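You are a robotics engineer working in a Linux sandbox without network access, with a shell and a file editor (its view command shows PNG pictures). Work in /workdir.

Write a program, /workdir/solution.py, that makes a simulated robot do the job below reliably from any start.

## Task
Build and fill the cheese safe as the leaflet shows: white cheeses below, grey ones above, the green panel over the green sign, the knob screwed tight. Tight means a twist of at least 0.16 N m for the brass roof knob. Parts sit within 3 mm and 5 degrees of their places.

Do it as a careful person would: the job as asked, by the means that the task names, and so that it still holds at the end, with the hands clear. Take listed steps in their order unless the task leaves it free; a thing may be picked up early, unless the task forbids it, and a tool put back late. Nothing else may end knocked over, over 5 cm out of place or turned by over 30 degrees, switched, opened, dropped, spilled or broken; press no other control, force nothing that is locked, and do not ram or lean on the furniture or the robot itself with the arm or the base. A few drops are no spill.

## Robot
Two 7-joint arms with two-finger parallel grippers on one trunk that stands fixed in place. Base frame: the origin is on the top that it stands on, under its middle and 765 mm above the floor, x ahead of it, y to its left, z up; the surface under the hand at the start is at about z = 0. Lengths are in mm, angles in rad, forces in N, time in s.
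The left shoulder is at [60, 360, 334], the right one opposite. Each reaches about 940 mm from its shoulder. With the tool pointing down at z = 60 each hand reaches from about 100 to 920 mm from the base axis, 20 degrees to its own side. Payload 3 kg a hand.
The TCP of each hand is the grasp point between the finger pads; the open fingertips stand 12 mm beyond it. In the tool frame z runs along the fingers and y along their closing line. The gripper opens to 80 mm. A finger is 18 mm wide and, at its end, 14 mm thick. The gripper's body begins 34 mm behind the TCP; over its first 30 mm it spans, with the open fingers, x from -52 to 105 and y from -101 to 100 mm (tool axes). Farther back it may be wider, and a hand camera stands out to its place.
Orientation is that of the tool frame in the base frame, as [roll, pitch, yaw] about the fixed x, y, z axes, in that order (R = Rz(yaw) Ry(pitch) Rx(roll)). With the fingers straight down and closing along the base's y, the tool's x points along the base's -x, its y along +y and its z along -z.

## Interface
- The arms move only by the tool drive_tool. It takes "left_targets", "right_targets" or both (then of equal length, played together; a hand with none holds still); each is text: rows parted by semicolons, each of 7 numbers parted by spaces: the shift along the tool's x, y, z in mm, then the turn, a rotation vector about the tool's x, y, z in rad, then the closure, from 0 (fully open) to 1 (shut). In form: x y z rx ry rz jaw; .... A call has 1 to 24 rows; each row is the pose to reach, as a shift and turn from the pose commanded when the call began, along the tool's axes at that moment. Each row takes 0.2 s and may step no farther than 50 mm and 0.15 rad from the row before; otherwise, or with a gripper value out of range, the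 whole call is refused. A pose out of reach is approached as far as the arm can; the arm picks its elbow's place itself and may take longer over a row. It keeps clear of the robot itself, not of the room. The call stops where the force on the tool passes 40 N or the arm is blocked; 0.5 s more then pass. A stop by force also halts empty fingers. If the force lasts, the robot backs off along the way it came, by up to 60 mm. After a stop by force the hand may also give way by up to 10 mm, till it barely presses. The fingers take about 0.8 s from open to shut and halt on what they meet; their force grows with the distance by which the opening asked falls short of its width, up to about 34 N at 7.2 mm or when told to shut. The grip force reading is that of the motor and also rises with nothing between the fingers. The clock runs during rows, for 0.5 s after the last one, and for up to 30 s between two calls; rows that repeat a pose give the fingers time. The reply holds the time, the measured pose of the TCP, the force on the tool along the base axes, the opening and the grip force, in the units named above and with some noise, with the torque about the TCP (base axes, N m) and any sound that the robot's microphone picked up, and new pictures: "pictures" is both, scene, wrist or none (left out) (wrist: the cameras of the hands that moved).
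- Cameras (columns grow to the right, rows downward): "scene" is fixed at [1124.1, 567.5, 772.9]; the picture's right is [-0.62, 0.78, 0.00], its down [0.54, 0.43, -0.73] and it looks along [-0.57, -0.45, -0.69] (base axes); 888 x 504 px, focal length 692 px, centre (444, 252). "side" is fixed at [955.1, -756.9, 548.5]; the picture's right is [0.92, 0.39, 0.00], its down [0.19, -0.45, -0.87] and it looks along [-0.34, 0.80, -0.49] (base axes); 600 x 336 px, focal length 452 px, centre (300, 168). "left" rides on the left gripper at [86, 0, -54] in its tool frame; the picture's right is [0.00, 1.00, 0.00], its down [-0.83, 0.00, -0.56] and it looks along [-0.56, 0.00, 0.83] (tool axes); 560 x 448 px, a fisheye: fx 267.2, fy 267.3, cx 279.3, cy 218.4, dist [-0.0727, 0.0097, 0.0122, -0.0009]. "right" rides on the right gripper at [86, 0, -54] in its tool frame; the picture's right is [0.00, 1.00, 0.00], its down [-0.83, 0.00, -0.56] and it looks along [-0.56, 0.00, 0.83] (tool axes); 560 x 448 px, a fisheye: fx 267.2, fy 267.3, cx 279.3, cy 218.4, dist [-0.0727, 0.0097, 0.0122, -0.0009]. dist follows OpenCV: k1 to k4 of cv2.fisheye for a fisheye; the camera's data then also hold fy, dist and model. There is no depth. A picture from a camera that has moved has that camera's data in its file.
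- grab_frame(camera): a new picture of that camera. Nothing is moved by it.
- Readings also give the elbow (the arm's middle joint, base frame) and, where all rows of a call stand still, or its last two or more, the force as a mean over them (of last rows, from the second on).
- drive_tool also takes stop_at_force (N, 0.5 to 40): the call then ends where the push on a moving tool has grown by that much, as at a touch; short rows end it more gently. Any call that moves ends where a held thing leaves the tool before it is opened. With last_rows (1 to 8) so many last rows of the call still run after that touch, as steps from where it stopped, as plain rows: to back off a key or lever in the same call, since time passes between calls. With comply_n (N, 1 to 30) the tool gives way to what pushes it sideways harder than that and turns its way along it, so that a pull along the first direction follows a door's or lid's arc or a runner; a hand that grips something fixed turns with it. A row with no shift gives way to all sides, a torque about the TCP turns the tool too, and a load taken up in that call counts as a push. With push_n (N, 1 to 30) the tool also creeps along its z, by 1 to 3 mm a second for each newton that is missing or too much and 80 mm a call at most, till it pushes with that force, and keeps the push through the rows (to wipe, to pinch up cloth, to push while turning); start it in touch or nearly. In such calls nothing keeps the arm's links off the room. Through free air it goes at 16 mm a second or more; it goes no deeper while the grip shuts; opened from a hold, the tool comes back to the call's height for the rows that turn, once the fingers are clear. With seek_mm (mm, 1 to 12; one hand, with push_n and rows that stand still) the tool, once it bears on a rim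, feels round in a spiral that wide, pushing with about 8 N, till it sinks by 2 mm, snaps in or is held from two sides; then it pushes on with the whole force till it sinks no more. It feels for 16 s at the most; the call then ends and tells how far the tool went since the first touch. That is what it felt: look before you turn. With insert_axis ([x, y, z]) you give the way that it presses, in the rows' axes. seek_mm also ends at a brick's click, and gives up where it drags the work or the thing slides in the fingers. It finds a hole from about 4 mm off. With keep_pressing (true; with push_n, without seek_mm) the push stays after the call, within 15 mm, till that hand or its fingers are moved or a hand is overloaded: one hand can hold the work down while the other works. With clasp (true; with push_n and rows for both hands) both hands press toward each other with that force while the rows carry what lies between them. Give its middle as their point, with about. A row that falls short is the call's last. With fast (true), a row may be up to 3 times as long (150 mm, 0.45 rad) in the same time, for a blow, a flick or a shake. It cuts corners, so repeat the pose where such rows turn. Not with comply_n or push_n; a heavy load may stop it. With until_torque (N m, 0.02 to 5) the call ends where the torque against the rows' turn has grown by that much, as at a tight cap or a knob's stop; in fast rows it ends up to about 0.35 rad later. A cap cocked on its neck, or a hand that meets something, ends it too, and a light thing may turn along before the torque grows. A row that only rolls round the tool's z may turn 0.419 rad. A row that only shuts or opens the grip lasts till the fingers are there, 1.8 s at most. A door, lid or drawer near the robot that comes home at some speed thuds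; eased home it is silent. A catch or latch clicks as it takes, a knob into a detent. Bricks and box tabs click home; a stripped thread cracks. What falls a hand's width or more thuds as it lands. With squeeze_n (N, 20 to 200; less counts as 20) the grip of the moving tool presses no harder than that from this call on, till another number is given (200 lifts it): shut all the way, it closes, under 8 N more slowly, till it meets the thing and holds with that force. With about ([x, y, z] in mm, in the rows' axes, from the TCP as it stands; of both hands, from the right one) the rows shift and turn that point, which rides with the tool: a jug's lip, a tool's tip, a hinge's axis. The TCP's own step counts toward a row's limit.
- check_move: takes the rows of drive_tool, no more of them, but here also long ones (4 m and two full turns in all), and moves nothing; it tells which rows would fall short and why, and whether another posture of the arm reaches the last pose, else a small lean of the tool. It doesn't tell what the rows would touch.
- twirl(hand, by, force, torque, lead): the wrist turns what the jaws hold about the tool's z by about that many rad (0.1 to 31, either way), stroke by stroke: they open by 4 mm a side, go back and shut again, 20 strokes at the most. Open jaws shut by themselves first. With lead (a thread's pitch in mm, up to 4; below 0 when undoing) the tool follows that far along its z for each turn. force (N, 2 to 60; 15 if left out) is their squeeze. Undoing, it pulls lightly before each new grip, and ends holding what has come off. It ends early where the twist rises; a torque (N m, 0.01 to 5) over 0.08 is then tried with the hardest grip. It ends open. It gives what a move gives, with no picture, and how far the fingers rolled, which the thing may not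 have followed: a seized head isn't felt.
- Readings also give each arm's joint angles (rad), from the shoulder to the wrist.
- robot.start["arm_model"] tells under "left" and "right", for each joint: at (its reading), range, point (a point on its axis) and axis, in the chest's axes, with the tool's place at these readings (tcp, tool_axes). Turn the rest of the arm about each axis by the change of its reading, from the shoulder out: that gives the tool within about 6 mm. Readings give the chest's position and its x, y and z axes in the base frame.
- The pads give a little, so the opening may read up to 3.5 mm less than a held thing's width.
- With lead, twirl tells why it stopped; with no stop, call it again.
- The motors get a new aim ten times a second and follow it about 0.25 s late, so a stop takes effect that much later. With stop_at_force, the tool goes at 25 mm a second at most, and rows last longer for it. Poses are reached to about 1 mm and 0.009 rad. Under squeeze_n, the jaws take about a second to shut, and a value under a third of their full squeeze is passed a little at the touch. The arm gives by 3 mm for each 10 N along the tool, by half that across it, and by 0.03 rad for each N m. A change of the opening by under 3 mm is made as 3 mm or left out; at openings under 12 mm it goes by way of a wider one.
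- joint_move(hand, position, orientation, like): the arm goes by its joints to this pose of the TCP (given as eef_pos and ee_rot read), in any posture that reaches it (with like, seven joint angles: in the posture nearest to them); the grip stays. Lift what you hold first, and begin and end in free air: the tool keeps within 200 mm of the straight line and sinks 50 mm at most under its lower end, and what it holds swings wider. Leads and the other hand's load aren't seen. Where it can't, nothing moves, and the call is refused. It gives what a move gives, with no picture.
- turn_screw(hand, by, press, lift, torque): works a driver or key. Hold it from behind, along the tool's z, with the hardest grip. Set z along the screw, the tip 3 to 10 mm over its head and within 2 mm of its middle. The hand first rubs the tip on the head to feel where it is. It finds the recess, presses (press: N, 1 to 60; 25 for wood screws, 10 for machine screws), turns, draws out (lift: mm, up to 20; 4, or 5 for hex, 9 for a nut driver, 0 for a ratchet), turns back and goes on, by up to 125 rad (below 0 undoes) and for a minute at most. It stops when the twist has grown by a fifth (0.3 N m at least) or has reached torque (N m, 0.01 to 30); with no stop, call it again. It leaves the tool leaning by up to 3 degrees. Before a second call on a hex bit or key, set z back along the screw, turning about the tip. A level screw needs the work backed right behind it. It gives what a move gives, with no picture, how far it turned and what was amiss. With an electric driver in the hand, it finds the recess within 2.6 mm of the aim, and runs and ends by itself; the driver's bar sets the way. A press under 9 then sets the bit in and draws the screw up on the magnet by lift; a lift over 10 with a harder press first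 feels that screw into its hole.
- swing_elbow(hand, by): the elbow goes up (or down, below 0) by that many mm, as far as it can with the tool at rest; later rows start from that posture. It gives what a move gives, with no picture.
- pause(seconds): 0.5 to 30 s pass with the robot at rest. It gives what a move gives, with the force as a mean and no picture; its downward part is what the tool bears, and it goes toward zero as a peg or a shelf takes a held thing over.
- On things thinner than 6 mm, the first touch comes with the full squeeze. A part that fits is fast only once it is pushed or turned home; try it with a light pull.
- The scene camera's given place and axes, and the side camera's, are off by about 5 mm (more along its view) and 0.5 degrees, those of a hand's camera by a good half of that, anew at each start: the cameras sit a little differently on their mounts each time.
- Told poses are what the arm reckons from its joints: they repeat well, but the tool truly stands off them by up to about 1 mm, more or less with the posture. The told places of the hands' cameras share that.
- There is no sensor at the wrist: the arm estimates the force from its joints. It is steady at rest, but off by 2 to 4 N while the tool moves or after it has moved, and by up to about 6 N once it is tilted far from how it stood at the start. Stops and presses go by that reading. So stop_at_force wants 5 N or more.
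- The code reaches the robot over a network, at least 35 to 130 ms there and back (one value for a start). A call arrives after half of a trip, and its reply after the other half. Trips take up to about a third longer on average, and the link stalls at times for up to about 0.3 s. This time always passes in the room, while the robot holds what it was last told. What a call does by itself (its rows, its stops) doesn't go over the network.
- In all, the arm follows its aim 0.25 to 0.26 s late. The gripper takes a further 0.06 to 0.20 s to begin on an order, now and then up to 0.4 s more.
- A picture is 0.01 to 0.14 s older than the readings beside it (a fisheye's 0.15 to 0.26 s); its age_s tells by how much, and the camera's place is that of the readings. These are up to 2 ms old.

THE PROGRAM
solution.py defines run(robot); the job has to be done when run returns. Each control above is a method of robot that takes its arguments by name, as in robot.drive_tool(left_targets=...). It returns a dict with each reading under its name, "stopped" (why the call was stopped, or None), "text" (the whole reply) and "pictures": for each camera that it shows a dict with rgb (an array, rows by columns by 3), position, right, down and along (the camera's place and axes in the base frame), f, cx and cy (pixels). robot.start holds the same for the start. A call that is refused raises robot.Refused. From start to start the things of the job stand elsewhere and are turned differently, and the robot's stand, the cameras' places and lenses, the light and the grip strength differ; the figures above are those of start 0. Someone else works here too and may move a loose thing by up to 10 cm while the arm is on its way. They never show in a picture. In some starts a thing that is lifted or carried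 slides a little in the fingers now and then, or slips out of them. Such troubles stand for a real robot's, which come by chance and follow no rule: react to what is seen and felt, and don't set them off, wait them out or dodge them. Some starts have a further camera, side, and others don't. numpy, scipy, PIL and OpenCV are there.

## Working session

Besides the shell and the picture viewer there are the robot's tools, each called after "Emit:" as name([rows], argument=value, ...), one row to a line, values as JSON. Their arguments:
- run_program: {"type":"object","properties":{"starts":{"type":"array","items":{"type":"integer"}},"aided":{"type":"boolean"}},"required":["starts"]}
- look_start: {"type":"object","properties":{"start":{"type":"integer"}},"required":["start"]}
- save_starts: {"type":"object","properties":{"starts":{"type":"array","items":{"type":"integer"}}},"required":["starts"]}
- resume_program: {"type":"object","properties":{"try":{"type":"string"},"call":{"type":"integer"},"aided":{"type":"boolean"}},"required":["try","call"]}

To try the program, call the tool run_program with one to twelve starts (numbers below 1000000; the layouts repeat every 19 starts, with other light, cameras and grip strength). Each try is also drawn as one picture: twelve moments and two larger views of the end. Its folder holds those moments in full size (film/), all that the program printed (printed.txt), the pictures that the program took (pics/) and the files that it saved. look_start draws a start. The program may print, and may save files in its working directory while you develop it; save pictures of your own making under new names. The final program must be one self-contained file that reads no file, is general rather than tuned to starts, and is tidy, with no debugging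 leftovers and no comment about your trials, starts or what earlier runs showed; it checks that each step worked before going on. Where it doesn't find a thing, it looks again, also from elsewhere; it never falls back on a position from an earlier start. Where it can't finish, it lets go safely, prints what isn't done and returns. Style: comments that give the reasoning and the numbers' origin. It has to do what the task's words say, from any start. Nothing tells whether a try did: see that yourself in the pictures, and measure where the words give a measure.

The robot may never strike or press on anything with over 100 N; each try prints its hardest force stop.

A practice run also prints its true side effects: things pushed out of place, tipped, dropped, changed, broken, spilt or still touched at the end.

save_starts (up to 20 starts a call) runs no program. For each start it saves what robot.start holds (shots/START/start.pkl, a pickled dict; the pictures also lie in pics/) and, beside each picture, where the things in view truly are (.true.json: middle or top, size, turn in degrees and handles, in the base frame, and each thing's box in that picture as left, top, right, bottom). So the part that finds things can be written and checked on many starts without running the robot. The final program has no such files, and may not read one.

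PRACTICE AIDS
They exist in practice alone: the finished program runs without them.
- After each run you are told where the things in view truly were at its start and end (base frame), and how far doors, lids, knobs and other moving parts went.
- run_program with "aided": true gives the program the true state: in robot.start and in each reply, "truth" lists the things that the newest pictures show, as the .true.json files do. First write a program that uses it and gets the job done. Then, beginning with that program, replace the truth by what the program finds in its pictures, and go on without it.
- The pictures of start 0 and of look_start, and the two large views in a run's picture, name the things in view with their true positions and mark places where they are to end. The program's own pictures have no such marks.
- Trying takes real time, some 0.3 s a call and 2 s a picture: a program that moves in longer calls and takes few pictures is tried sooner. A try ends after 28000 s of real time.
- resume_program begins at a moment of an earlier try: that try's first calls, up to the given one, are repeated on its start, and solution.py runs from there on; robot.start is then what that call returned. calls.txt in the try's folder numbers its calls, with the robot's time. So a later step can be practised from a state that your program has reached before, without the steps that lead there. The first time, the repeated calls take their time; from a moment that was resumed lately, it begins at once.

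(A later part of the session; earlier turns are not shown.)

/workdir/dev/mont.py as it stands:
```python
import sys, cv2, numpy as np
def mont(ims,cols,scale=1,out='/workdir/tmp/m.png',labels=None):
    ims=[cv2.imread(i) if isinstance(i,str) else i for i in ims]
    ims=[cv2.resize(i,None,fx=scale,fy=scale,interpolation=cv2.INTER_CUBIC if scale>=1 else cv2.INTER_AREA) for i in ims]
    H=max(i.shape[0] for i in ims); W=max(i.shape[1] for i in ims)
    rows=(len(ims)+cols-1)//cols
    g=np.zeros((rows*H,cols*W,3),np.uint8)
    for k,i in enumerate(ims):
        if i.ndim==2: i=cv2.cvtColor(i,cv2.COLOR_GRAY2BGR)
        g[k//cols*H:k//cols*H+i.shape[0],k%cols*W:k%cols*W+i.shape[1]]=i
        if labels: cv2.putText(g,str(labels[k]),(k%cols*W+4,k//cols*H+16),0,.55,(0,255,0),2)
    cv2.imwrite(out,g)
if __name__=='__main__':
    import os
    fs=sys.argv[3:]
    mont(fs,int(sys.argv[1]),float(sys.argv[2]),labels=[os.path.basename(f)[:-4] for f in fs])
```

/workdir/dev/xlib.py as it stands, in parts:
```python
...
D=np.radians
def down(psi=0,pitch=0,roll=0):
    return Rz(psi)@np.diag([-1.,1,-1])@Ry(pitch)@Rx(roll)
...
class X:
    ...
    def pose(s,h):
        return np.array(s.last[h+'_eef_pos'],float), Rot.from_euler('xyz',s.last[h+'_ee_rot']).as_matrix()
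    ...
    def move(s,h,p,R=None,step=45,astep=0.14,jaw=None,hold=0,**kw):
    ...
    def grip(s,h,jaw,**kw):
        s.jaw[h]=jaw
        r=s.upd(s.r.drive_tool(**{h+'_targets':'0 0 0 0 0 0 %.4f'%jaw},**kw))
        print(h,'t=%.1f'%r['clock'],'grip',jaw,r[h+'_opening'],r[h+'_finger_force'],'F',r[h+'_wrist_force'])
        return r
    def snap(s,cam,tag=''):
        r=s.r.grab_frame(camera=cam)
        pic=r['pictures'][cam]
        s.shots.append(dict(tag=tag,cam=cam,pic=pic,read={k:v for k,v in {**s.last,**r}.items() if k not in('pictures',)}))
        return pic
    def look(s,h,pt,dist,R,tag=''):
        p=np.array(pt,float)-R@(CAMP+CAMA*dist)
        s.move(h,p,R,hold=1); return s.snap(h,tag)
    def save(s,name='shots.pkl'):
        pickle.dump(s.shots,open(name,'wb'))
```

View /workdir/tmp/m1.png

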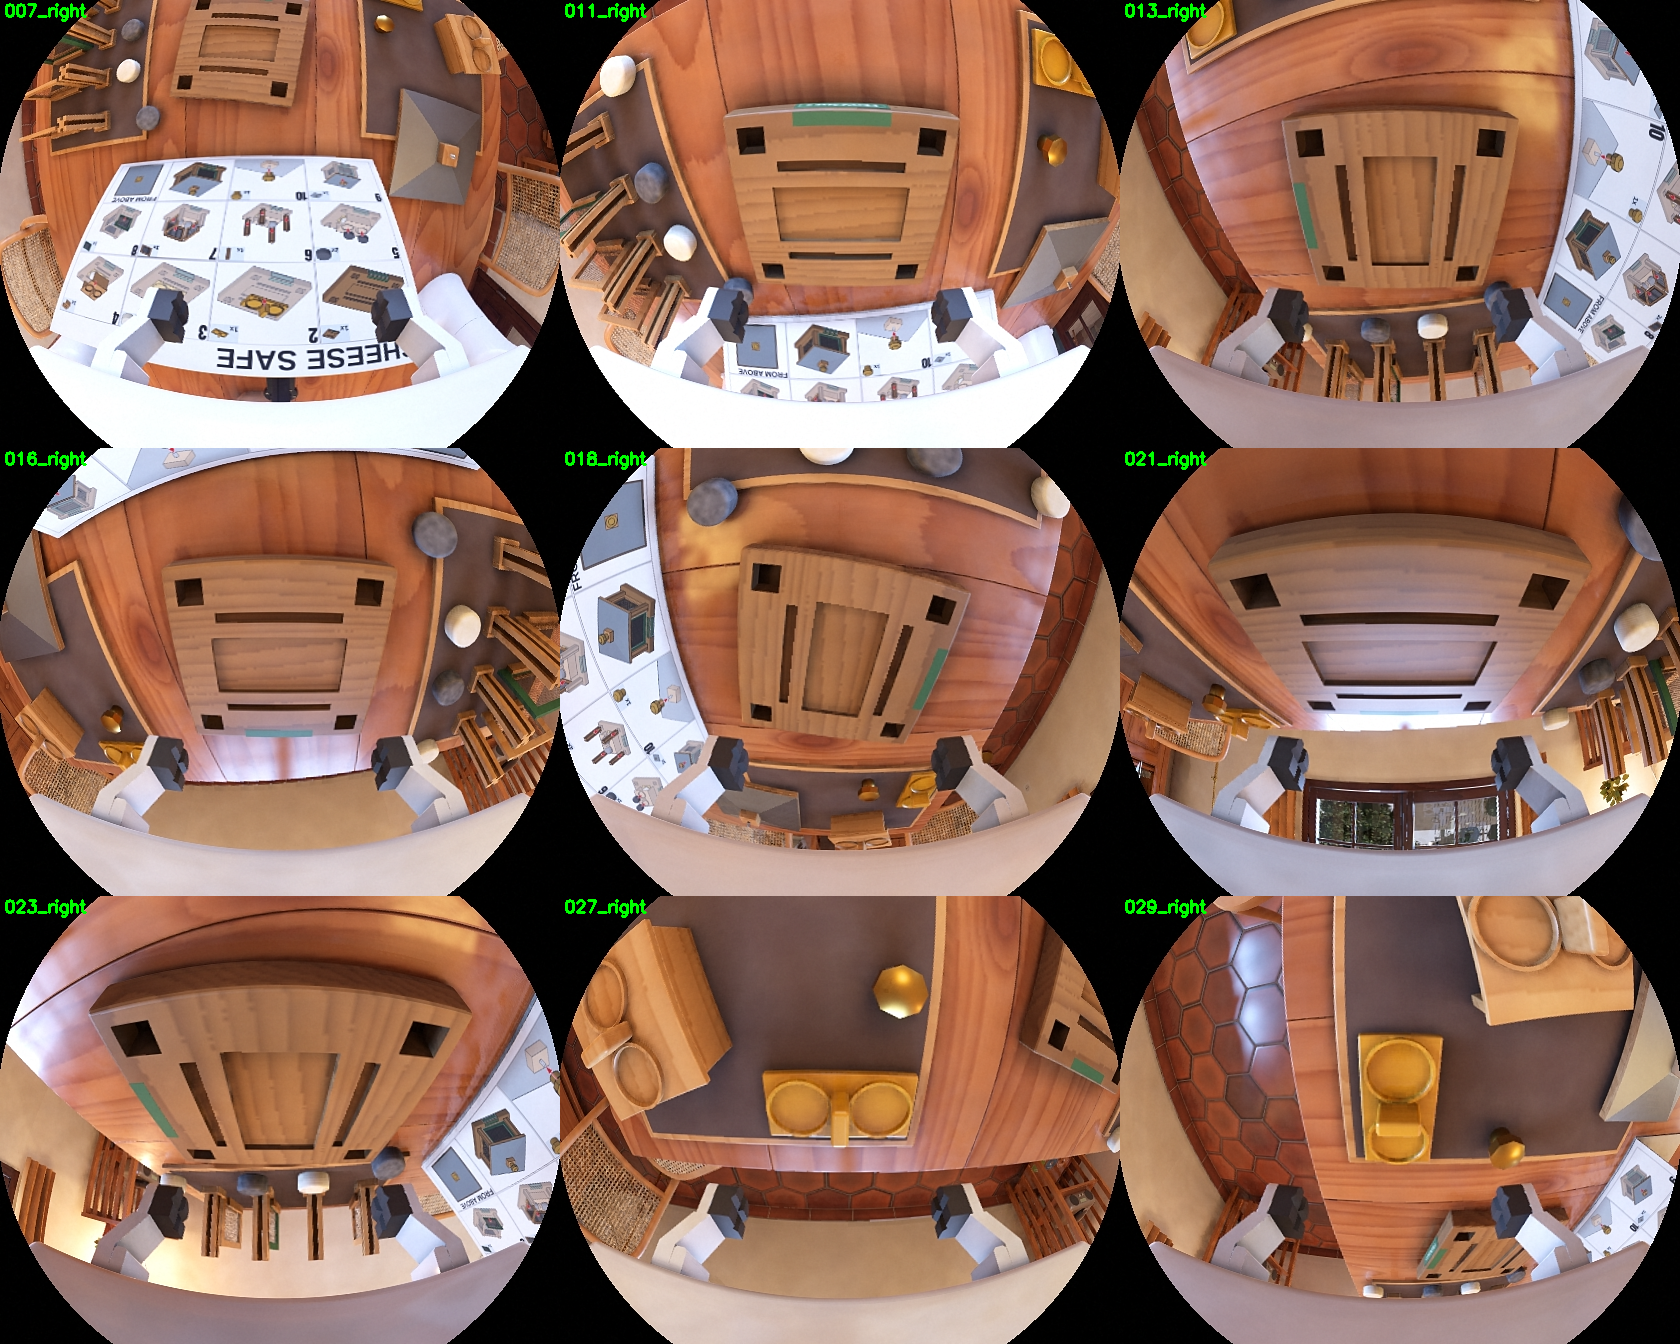

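View /workdir/tmp/m.png

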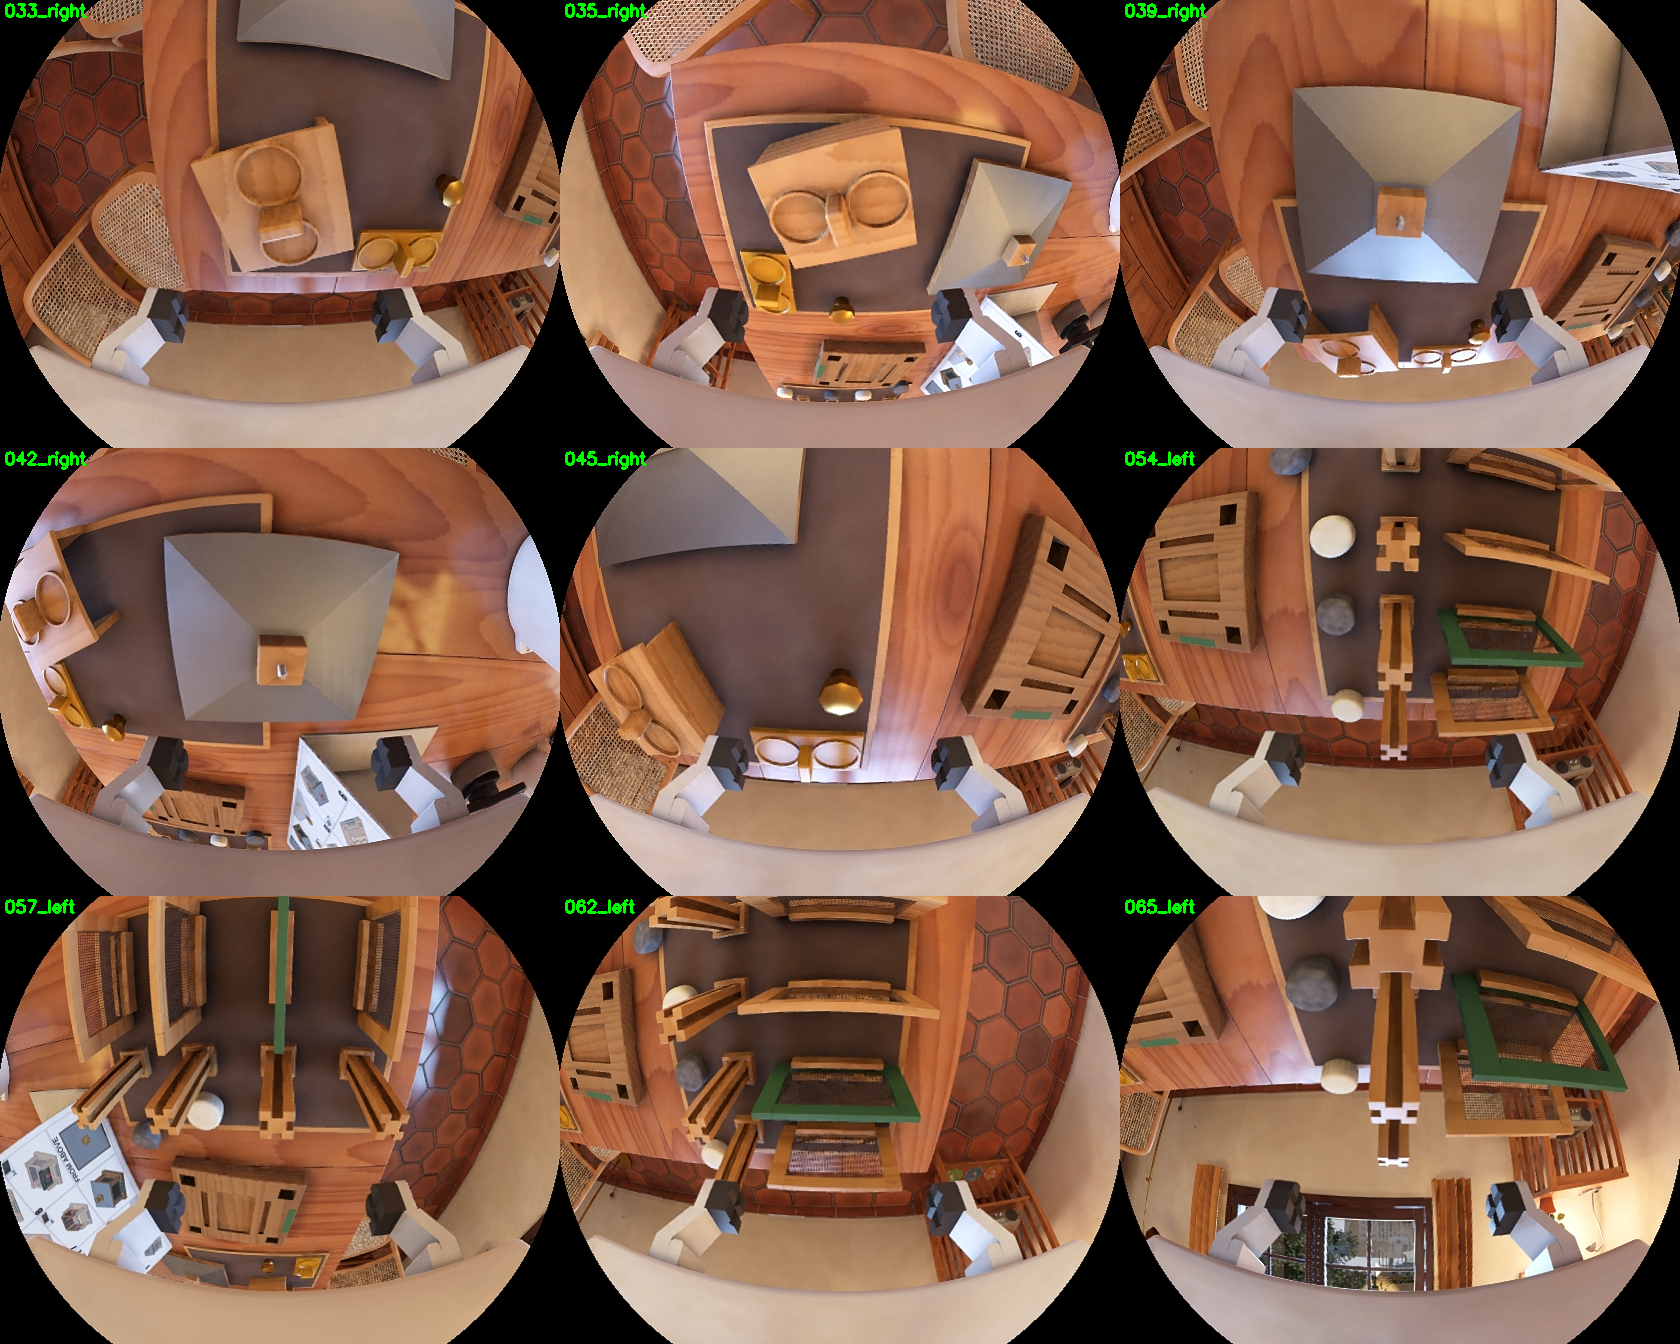

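```bash
cd /workdir; cat > dev/vis.py <<'E'
import numpy as np, cv2, pickle, sys
sys.path.insert(0,'/workdir/dev')
from mont import mont
from scipy.spatial.transform import Rotation as Rot
np.set_printoptions(precision=2, suppress=True, linewidth=170)
def Rz(a): return Rot.from_rotvec([0,0,a]).as_matrix()
def proj(pic,P):
    P=np.asarray(P,float); d=P-pic['position']
    x,y,z=d@pic['right'],d@pic['down'],d@pic['along']
    if pic.get('model')=='fisheye':
        r=np.hypot(x,y)+1e-9; t=np.arctan2(r,z); k=pic['dist']; t2=t*t
        td=t*(1+t2*(k[0]+t2*(k[1]+t2*(k[2]+t2*k[3]))))
        return np.stack([pic['cx']+pic['f']*td*x/r,pic['cy']+pic['fy']*td*y/r],-1)
    return np.stack([pic['cx']+pic['f']*x/z,pic['cy']+pic['f']*y/z],-1)
def ray(pic,uv):
    uv=np.asarray(uv,float)
    x=(uv[...,0]-pic['cx'])/pic['f']; y=(uv[...,1]-pic['cy'])/pic.get('fy',pic['f'])
    if pic.get('model')=='fisheye':
        td=np.hypot(x,y)+1e-12; t=td.copy(); k=pic['dist']
        for _ in range(12):
            t2=t*t; t=td/(1+t2*(k[0]+t2*(k[1]+t2*(k[2]+t2*k[3]))))
        v=np.stack([np.sin(t)*x/td,np.sin(t)*y/td,np.cos(t)],-1)
    else:
        v=np.stack([x,y,np.ones_like(x)],-1); v/=np.linalg.norm(v,axis=-1,keepdims=True)
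    return v@np.array([pic['right'],pic['down'],pic['along']])
def plane(pic,o,ex,ey,w,h,res,grid=0):
    xs=np.arange(-w/2,w/2,res); ys=np.arange(h/2,-h/2,-res)
    P=np.array(o,float)+xs[None,:,None]*np.array(ex)+ys[:,None,None]*np.array(ey)
    uv=proj(pic,P).astype(np.float32)
    im=cv2.remap(pic['rgb'][...,::-1].copy(),uv[...,0],uv[...,1],cv2.INTER_CUBIC)
    if grid:
        for g in np.arange(-300,301,grid):
            u=int(round((g+w/2)/res)); v=int(round((h/2-g)/res))
            L=10 if g%(grid*2)==0 else 5
            cv2.line(im,(u,0),(u,L),(0,255,0),1); cv2.line(im,(0,v),(L,v),(0,255,0),1)
            for g2 in np.arange(-300,301,grid):
                v2=int(round((h/2-g2)/res))
                if 0<=u<im.shape[1] and 0<=v2<im.shape[0]: cv2.circle(im,(u,v2),1 if (g or g2) else 3,(255,255,0),-1)
    return im
def top(pic,c,yaw,w,h,res,grid=0):
    R=Rz(np.radians(yaw)); return plane(pic,c,R[:,0],R[:,1],w,h,res,grid)
E
cat > tmp/t.py <<'E'
import sys; sys.path.insert(0,'/workdir/dev')
from vis import *
S=pickle.load(open('/workdir/runs/002_start0/shots.pkl','rb'))
print([(i,s['tag']) for i,s in enumerate(S)])
im=S[0]['pic']['rgb'][150:380,40:430,::-1]
cv2.imwrite('/workdir/tmp/a.png',cv2.resize(im[::-1,::-1],None,fx=4,fy=4,interpolation=cv2.INTER_CUBIC))
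mont([top(S[i]['pic'],[538,58,28],81,210,210,.3,10) for i in (1,2,3,5)],2)
E
python3 tmp/t.py
```

```text
[(0, 'leaflet'), (1, 'base'), (2, 'base'), (3, 'base'), (4, 'base'), (5, 'base'), (6, 'base'), (7, 'dish'), (8, 'dish'), (9, 'shelf'), (10, 'shelf'), (11, 'roof'), (12, 'roof'), (13, 'knob'), (14, 'knob'), (15, ''), (16, ''), (17, 'post'), (18, 'post'), (19, 'post'), (20, 'panel'), (21, 'post')]
```

View /workdir/tmp/a.png

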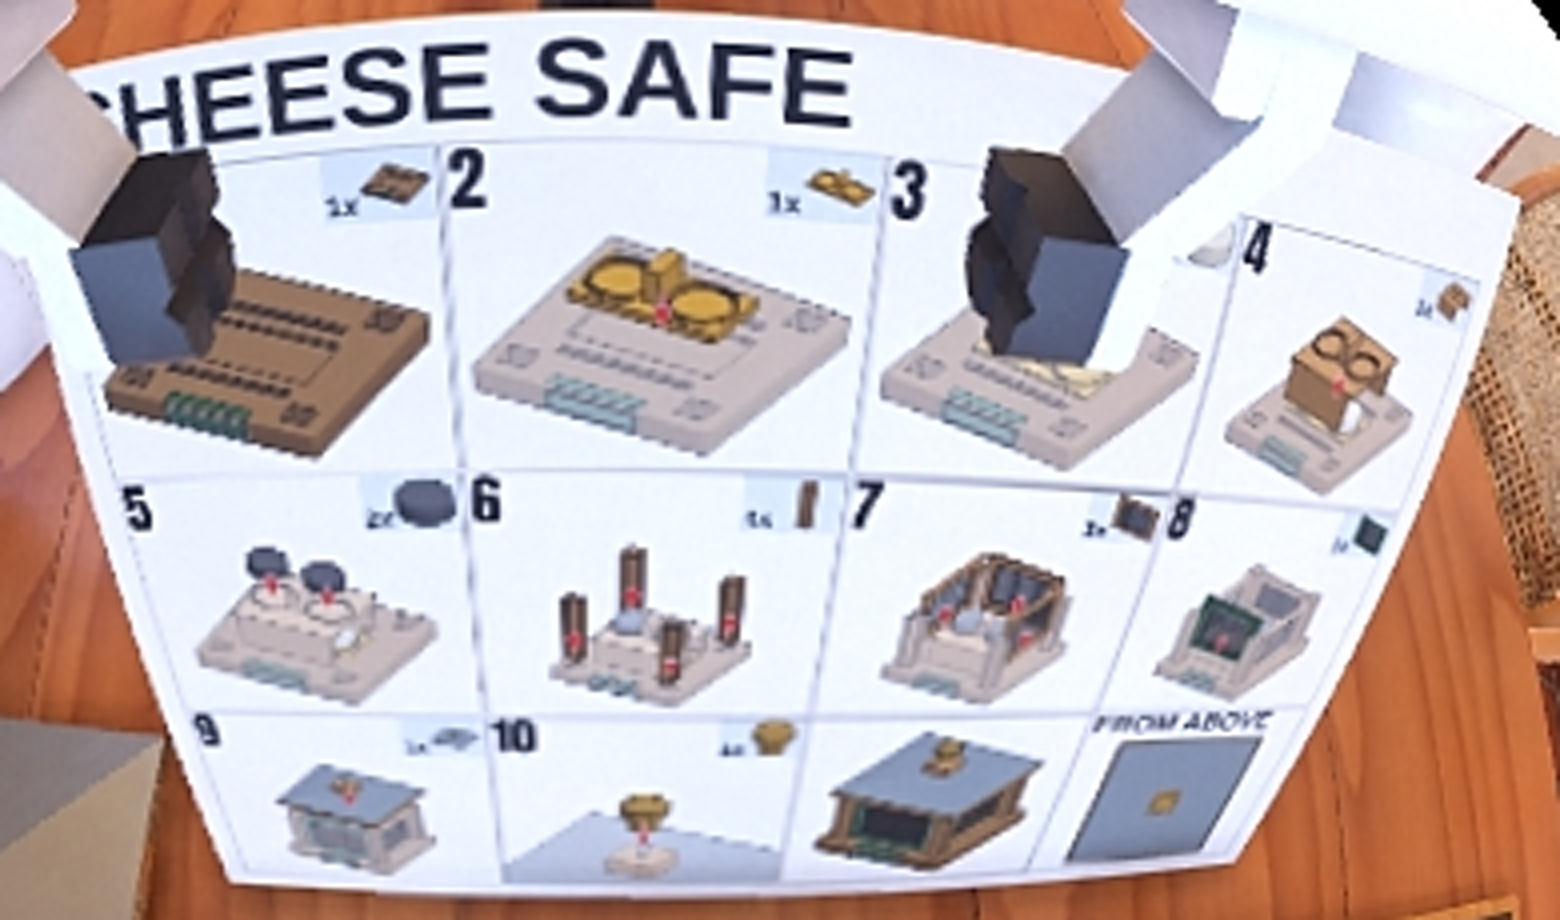

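View /workdir/tmp/m.png

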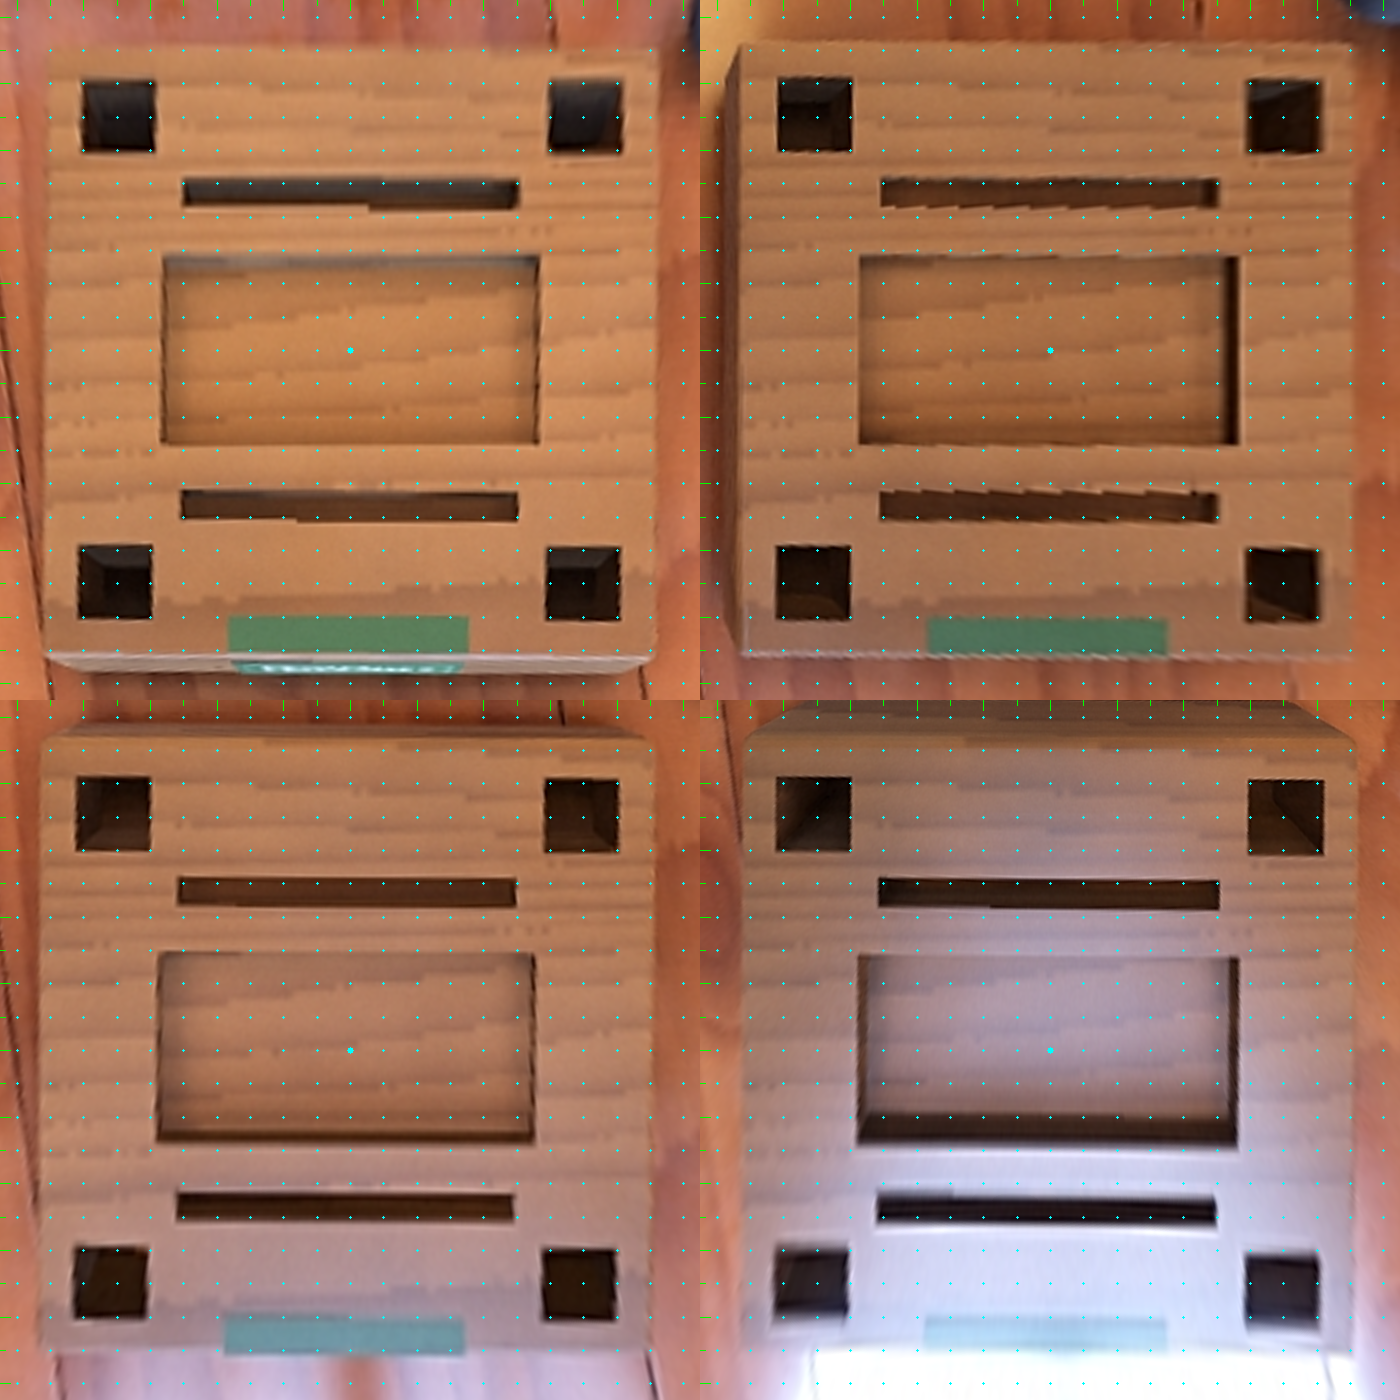

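```bash
cd /workdir; cat > dev/e2.py <<'E'
def run(robot):
    x=X(robot)
    x.move('left',[450,450,330],down(0))
    def vlook(h,pt,height,psi,pitch,tag):
        R=down(D(psi),D(pitch))
        x.look(h,pt,height,R,tag)
    # steep views
    for name,pt,psi in (('dish',[674,-198,15],-1),('knob',[545,-175,25],0),('shelf',[590,-337,62],15),('roof',[380,-273,50],-4)):
        x.move('right',[pt[0]-30,pt[1],230],down(D(psi)))
        vlook('right',pt,130 if name!='roof' else 150,psi,25,name)
        vlook('right',pt,135,psi,0,name)
        x.move('right',[pt[0]-30,pt[1],230],down(D(psi)))
    # hands look at each other
    x.move('right',[550,-150,300],down(D(0)))
    x.move('left',[550,170,330],down(D(-90),D(-45)),hold=1)
    x.snap('left','hand')
    x.move('right',[550,-120,300],down(D(90)),hold=1)
    x.snap('left','hand')
    x.snap('scene')
    x.move('right',[550,-120,300],down(D(180)),hold=1)
    x.snap('left','hand')
    x.grip('right',1); x.snap('left','hand'); x.snap('right','shut')
    x.move('right',[550,-120,300],down(D(90)),hold=1)
    x.snap('left','hand')
    x.grip('right',0)
    x.move('left',[550,350,330],down(0))
    vlook('left',[685,304,123],110,0,25,'post')
    vlook('left',[685,304,123],110,0,0,'post')
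    x.move('left',[550,350,330],down(0))
    vlook('left',[447,413,60],170,0,-15,'panel')
    vlook('left',[433,206,20],170,-60,0,'cheese')
    x.move('left',[550,350,330],down(0))
    for psi in (-200,-170,110,130,160):
        R=down(D(psi)); p0,R0=x.pose('left')
        print(psi,robot.check_move(left_targets='0 0 0 0 0 %.3f 0'%(-D(psi)))['text'][:400])
    x.save()
E
cat dev/xlib.py dev/e2.py > solution.py
```

```text
(no output)
```

Emit:
run_program(starts=[0])

```text
start 0: the program ran to its end; ended at 62 s after 55 calls; force stops 0; side effects: none; picture: runs/003_start0/film.png
truly, at the start (base frame, mm): cheese safe base middle [538.0, 58.0, 14.0], turned 81.0 degrees; goat cheese dish middle [674.0, -198.0, 26.0], turned 89.0 degrees; cheese safe shelf middle [590.0, -337.0, 48.0], turned 15.0 degrees; white goat cheese middle [727.0, 245.0, 19.0], turned -154.0 degrees; white goat cheese middle [524.0, 248.0, 19.0], turned 89.0 degrees; ash goat cheese middle [604.0, 246.0, 19.0], turned 89.0 degrees; ash goat cheese middle [433.0, 206.0, 17.0], turned -44.0 degrees; grooved corner post middle [685.0, 304.0, 66.0], turned 89.0 degrees; grooved corner post middle [605.0, 306.0, 66.0], turned 89.0 degrees; grooved corner post middle [525.0, 308.0, 66.0], turned 89.0 degrees; grooved corner post middle [445.0, 310.0, 66.0], turned 89.0 degrees; plain gauze panel middle [447.0, 413.0, 55.0], turned 89.0 degrees; plain gauze panel middle [527.0, 412.0, 55.0], turned 89.0 degrees; plain gauze panel middle [687.0, 408.0, 55.0], turned 89.0 degrees; green gauze panel middle [607.0, 410.0, 55.0], turned 89.0 degrees; cheese safe roof middle [380.0, -273.0, 35.0], turned -4.0 degrees
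truly, at the end (base frame, mm): cheese safe base middle [538.0, 58.0, 14.0], turned 81.0 degrees; goat cheese dish middle [674.0, -198.0, 26.0], turned 89.0 degrees; cheese safe shelf middle [590.0, -337.0, 48.0], turned 15.0 degrees; white goat cheese middle [725.0, 241.0, 19.0], turned -150.0 degrees; white goat cheese middle [522.0, 231.0, 19.0], turned 93.0 degrees; ash goat cheese middle [602.0, 234.0, 19.0], turned 93.0 degrees; ash goat cheese middle [435.0, 174.0, 15.0], turned -42.0 degrees; grooved corner post middle [679.0, 298.0, 66.0], turned 93.0 degrees; grooved corner post middle [599.0, 293.0, 66.0], turned 93.0 degrees; grooved corner post middle [519.0, 289.0, 66.0], turned 93.0 degrees; grooved corner post middle [440.0, 275.0, 66.0], turned 93.0 degrees; plain gauze panel middle [431.0, 390.0, 55.0], turned 93.0 degrees; plain gauze panel middle [511.0, 394.0, 55.0], turned 93.0 degrees; plain gauze panel middle [671.0, 401.0, 55.0], turned 93.0 degrees; green gauze panel middle [591.0, 397.0, 55.0], turned 93.0 degrees; cheese safe roof middle [380.0, -273.0, 35.0], turned -4.0 degrees
=6.3 err [-0.14 -0.53  0.76] [-0.09  0.   -0.01] F [-0.5, -1.6, 1.0] open 80.1 0.0
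right t=7.9 err [-0.6 -0.6 -1.1] [-0.09  0.   -0.01] F [-0.8, -0.4, 0.0] open 80.1 0.2
right t=9.2 err [0.6 0.1 1.1] [0.09 0.17 0.21] F [1.1, -1.4, 3.4] open 80.1 0.0
right t=10.8 err [ 0.47 -0.1  -0.41] [-0.08  0.21  0.06] F [-0.1, 0.3, 0.7] open 80.1 0.1
right t=12.5 err [0.16 0.4  0.46] [ 0.09 -0.4  -0.21] F [1.5, -1.1, -0.3] open 80.1 0.1
right t=13.9 err [-0.4 -0.9 -0.4] [ 0.03 -0.17  0.09] F [0.8, 0.6, 2.3] open 80.1 0.0
right t=16.0 err [ 0.1  0.9 -0.3] [ 0.04  0.19 -0.13] F [0.0, -0.9, 1.7] open 80.1 0.0
right t=18.4 err [ 0.03 -0.13  0.29] [-0.05  0.09  0.11] F [0.1, -0.5, 1.3] open 80.1 0.1
right t=20.1 err [0.3  0.23 0.76] [0.17 0.16 0.1 ] F [2.6, -1.7, 0.8] open 80.1 0.0
right t=21.3 err [-0.4  0.  -0.5] [-0.25 -0.3   0.1 ] F [-0.2, -0.5, 1.1] open 80.1 0.1
right t=22.9 err [-0.1  0.6  0.3] [-0.15  0.01 -0.39] F [0.4, -0.5, 0.9] open 80.1 0.1
right t=24.5 err [ 0.57  0.86 -0.35] [0.3  0.08 0.16] F [-0.6, -2.2, -0.9] open 80.1 0.1
right t=26.1 err [-0.62 -0.31  0.76] [-0.08  0.12  0.01] F [1.8, -0.4, 0.5] open 80.1 0.1
right t=27.4 err [-0.1  0.  -0.8] [ 0.   -0.29  0.01] F [0.1, -2.9, 2.1] open 80.1 0.1
right t=29.1 err [ 0.   0.3 -0.9] [-0.38  0.4  -0.2 ] F [-0.1, -1.0, 0.6] open 80.1 0.1
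left t=32.5 err [ 0.5 -0.2  0.2] [ 0.19 -0.06  0.19] F [2.7, 0.1, -3.0] open 80.1 0.1
right t=35.8 err [ 0.2  0.4 -0.2] [-0.    0.21  0.22] F [-0.3, -1.1, 0.4] open 80.1 0.1
right t=39.1 err [-0.1  0.3 -0.4] [0.21 0.   0.23] F [0.6, -1.1, 0.3] open 80.1 0.1
right t=40.7 grip 1 0.0 17.1 F [0.6, -1.1, 0.2]
right t=44.0 err [-0.1 -0.1  0. ] [ 0.11 -0.09 -0.41] F [-1.0, -2.3, 0.4] open 0.0 16.4
right t=45.5 grip 0 80.1 0.1 F [-1.2, -1.6, 1.2]
left t=48.7 err [ 1.2  0.3 -0.9] [-0.21  0.11 -0.02] F [0.2, -1.5, -1.9] open 80.1 0.0
left t=50.8 err [-0.56 -0.3   0.03] [ 0.08  0.21 -0.13] F [1.5, -1.8, -1.5] open 80.1 0.1
left t=52.5 err [ 0.57 -0.1   0.22] [ 0.09 -0.17 -0.09] F [2.4, -1.4, -4.2] open 80.1 0.1
left t=54.5 err [-0.4  0.1 -0.8] [-0.21 -0.17 -0.09] F [1.5, -2.4, -0.1] open 80.1 0.1
left t=56.4 err [-1.08 -0.1   0.52] [-0.02  0.1   0.31] F [3.1, -1.3, -2.8] open 80.1 0.0
left t=58.9 err [-0.11 -0.67 -0.65] [ 0.13  0.12 -0.08] F [1.3, -2.1, -1.3] open 80.1 0.0
left t=61.3 err [-0.6  0.6  0.8] [-0.03 -0.    0.09] F [0.4, -0.5, -0.9] open 80.1 0.1
-200 every row is in reach
-170 every row is in reach
110 every row is in reach
130 every row is in reach
160 every row is in reach
```

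```bash
cd /workdir; cat > tmp/t.py <<'E'
import sys; sys.path.insert(0,'/workdir/dev')
from vis import *
S=pickle.load(open('/workdir/runs/003_start0/shots.pkl','rb'))
print([(i,s['tag']) for i,s in enumerate(S)])
mont([S[i]['pic']['rgb'][...,::-1].copy() for i in (0,1,2,3,4,5,6,7,15)],3,1,'/workdir/tmp/m1.png')
mont([S[i]['pic']['rgb'][...,::-1].copy() for i in (8,9,11,12,13,14)],3,1,'/workdir/tmp/m.png')
E
python3 tmp/t.py
```

```text
[(0, 'dish'), (1, 'dish'), (2, 'knob'), (3, 'knob'), (4, 'shelf'), (5, 'shelf'), (6, 'roof'), (7, 'roof'), (8, 'hand'), (9, 'hand'), (10, ''), (11, 'hand'), (12, 'hand'), (13, 'shut'), (14, 'hand'), (15, 'post'), (16, 'post'), (17, 'panel'), (18, 'cheese')]
```

View /workdir/tmp/m1.png

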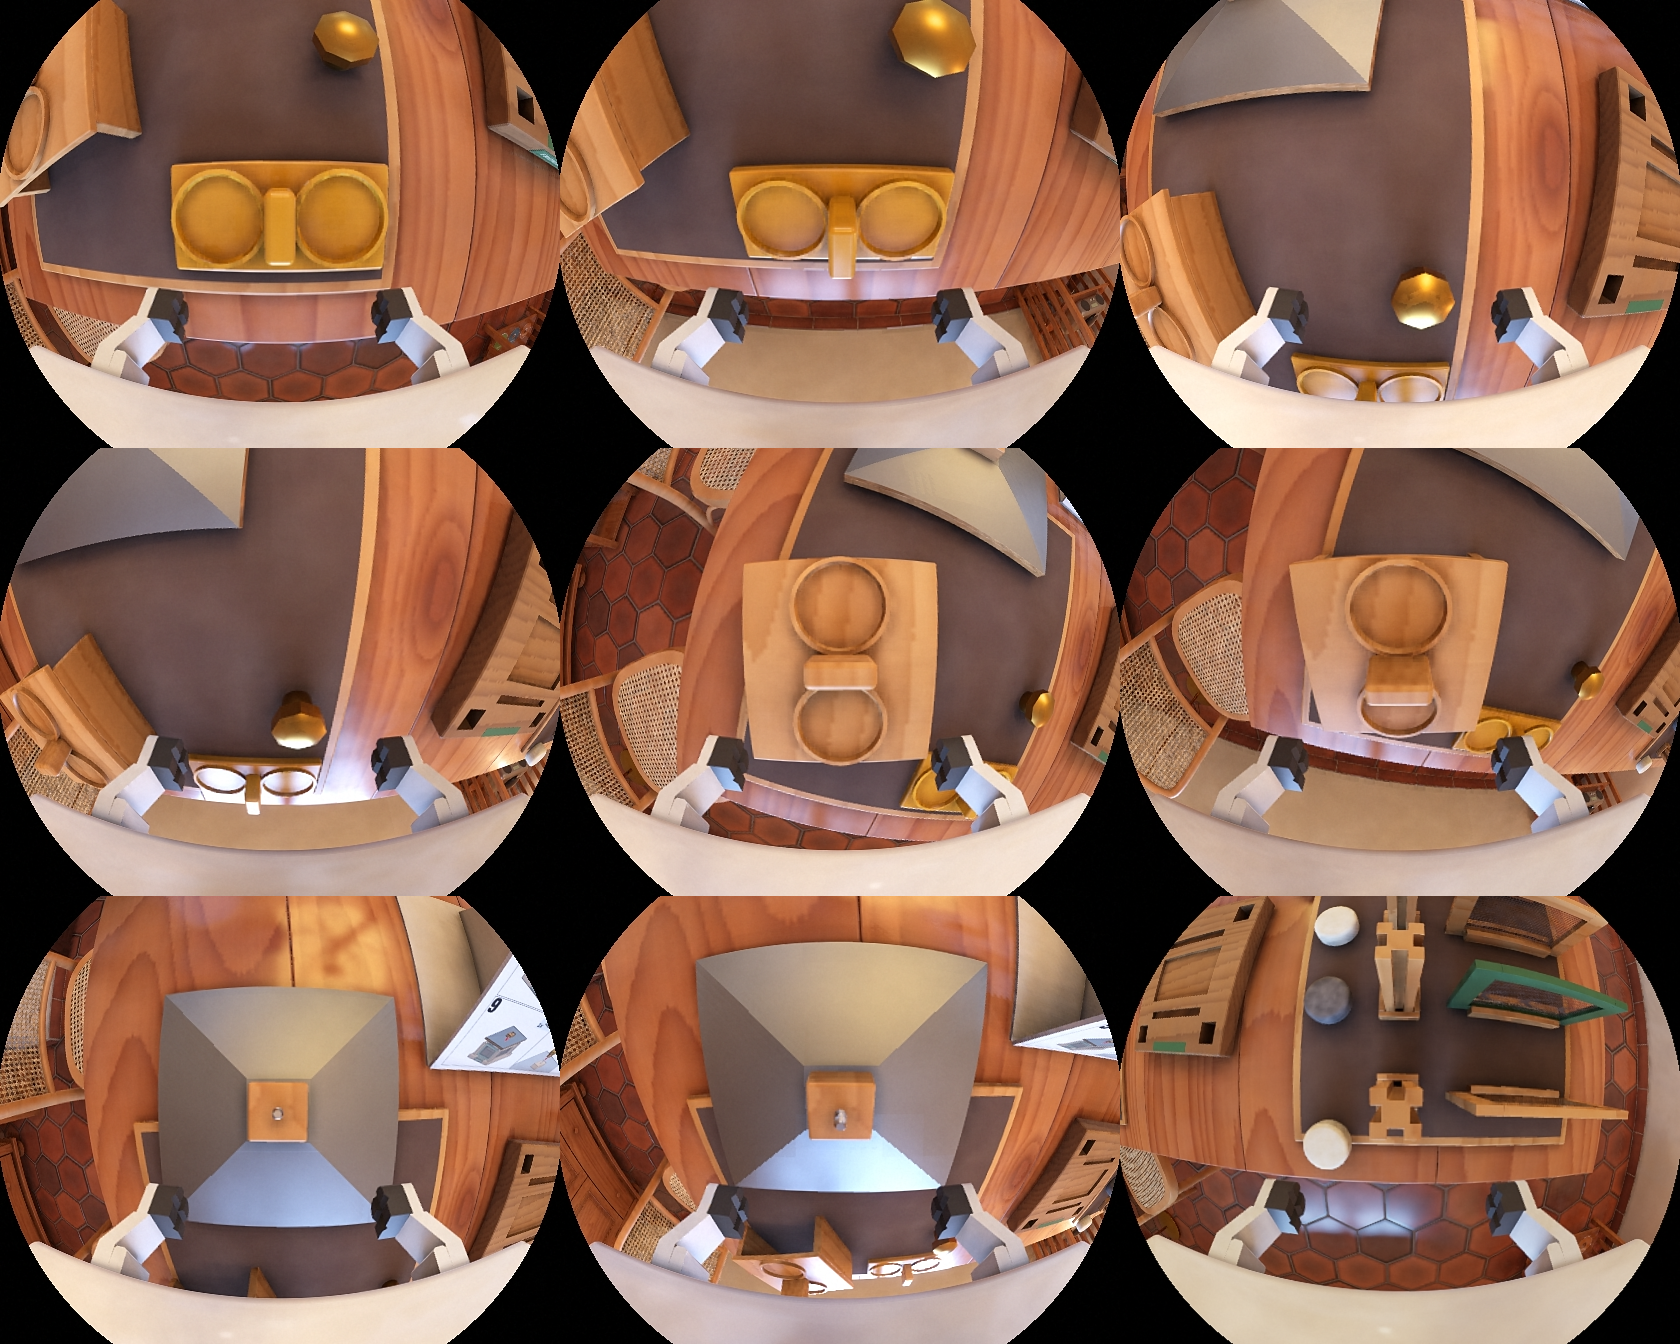

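View /workdir/tmp/m.png

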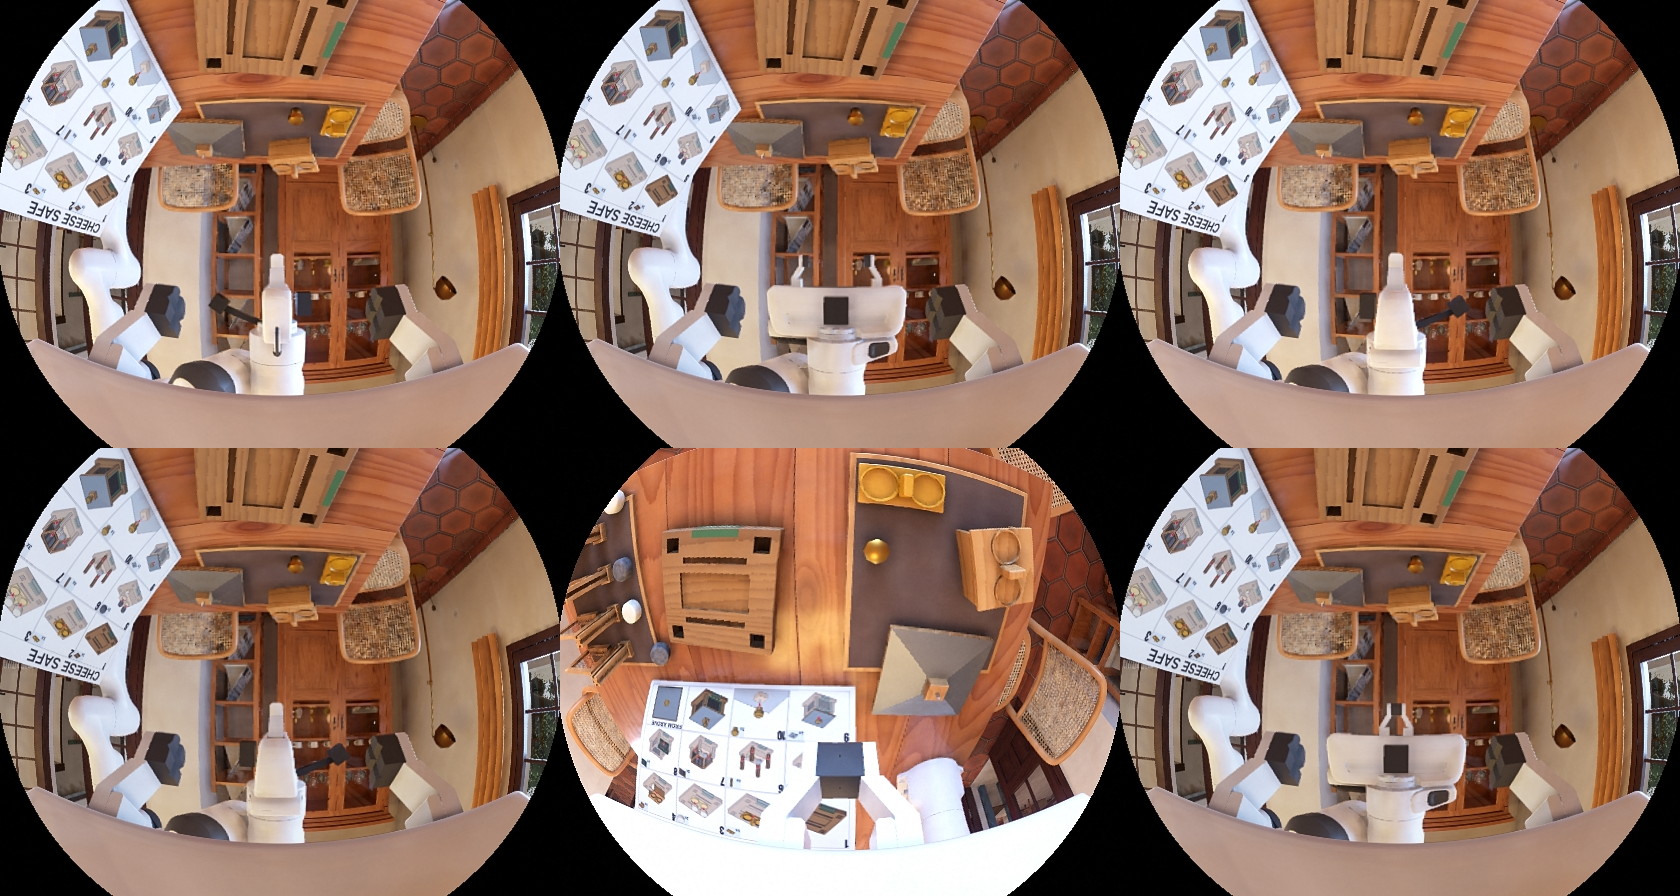

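```bash
cd /workdir; cat > tmp/t.py <<'E'
import sys; sys.path.insert(0,'/workdir/dev')
from vis import *
S=pickle.load(open('/workdir/runs/003_start0/shots.pkl','rb'))
ims=[]
for i,ax in ((8,0),(9,1),(11,0),(14,1)):
    r=S[i]['read']; p=np.array(r['right_eef_pos']); R=Rot.from_euler('xyz',r['right_ee_rot']).as_matrix()
    ims.append(plane(S[i]['pic'],p-R[:,2]*60,R[:,ax],-R[:,2],260,180,.35,10))
mont(ims,2,1,'/workdir/tmp/m1.png')
ims=[top(S[0]['pic'],[674,-198,20],89,130,130,.22,10),top(S[0]['pic'],[674,-198,44],89,130,130,.22,10),top(S[4]['pic'],[590,-337,64],15,130,130,.22,10),
top(S[4]['pic'],[590,-337,87],15,130,130,.22,10),top(S[6]['pic'],[380,-273,58],-4,65,65,.11,5),top(S[15]['pic'],[685,304,123],89,39,39,.066,5)]
mont(ims,3)
E
python3 tmp/t.py
```

```text
(no output)
```

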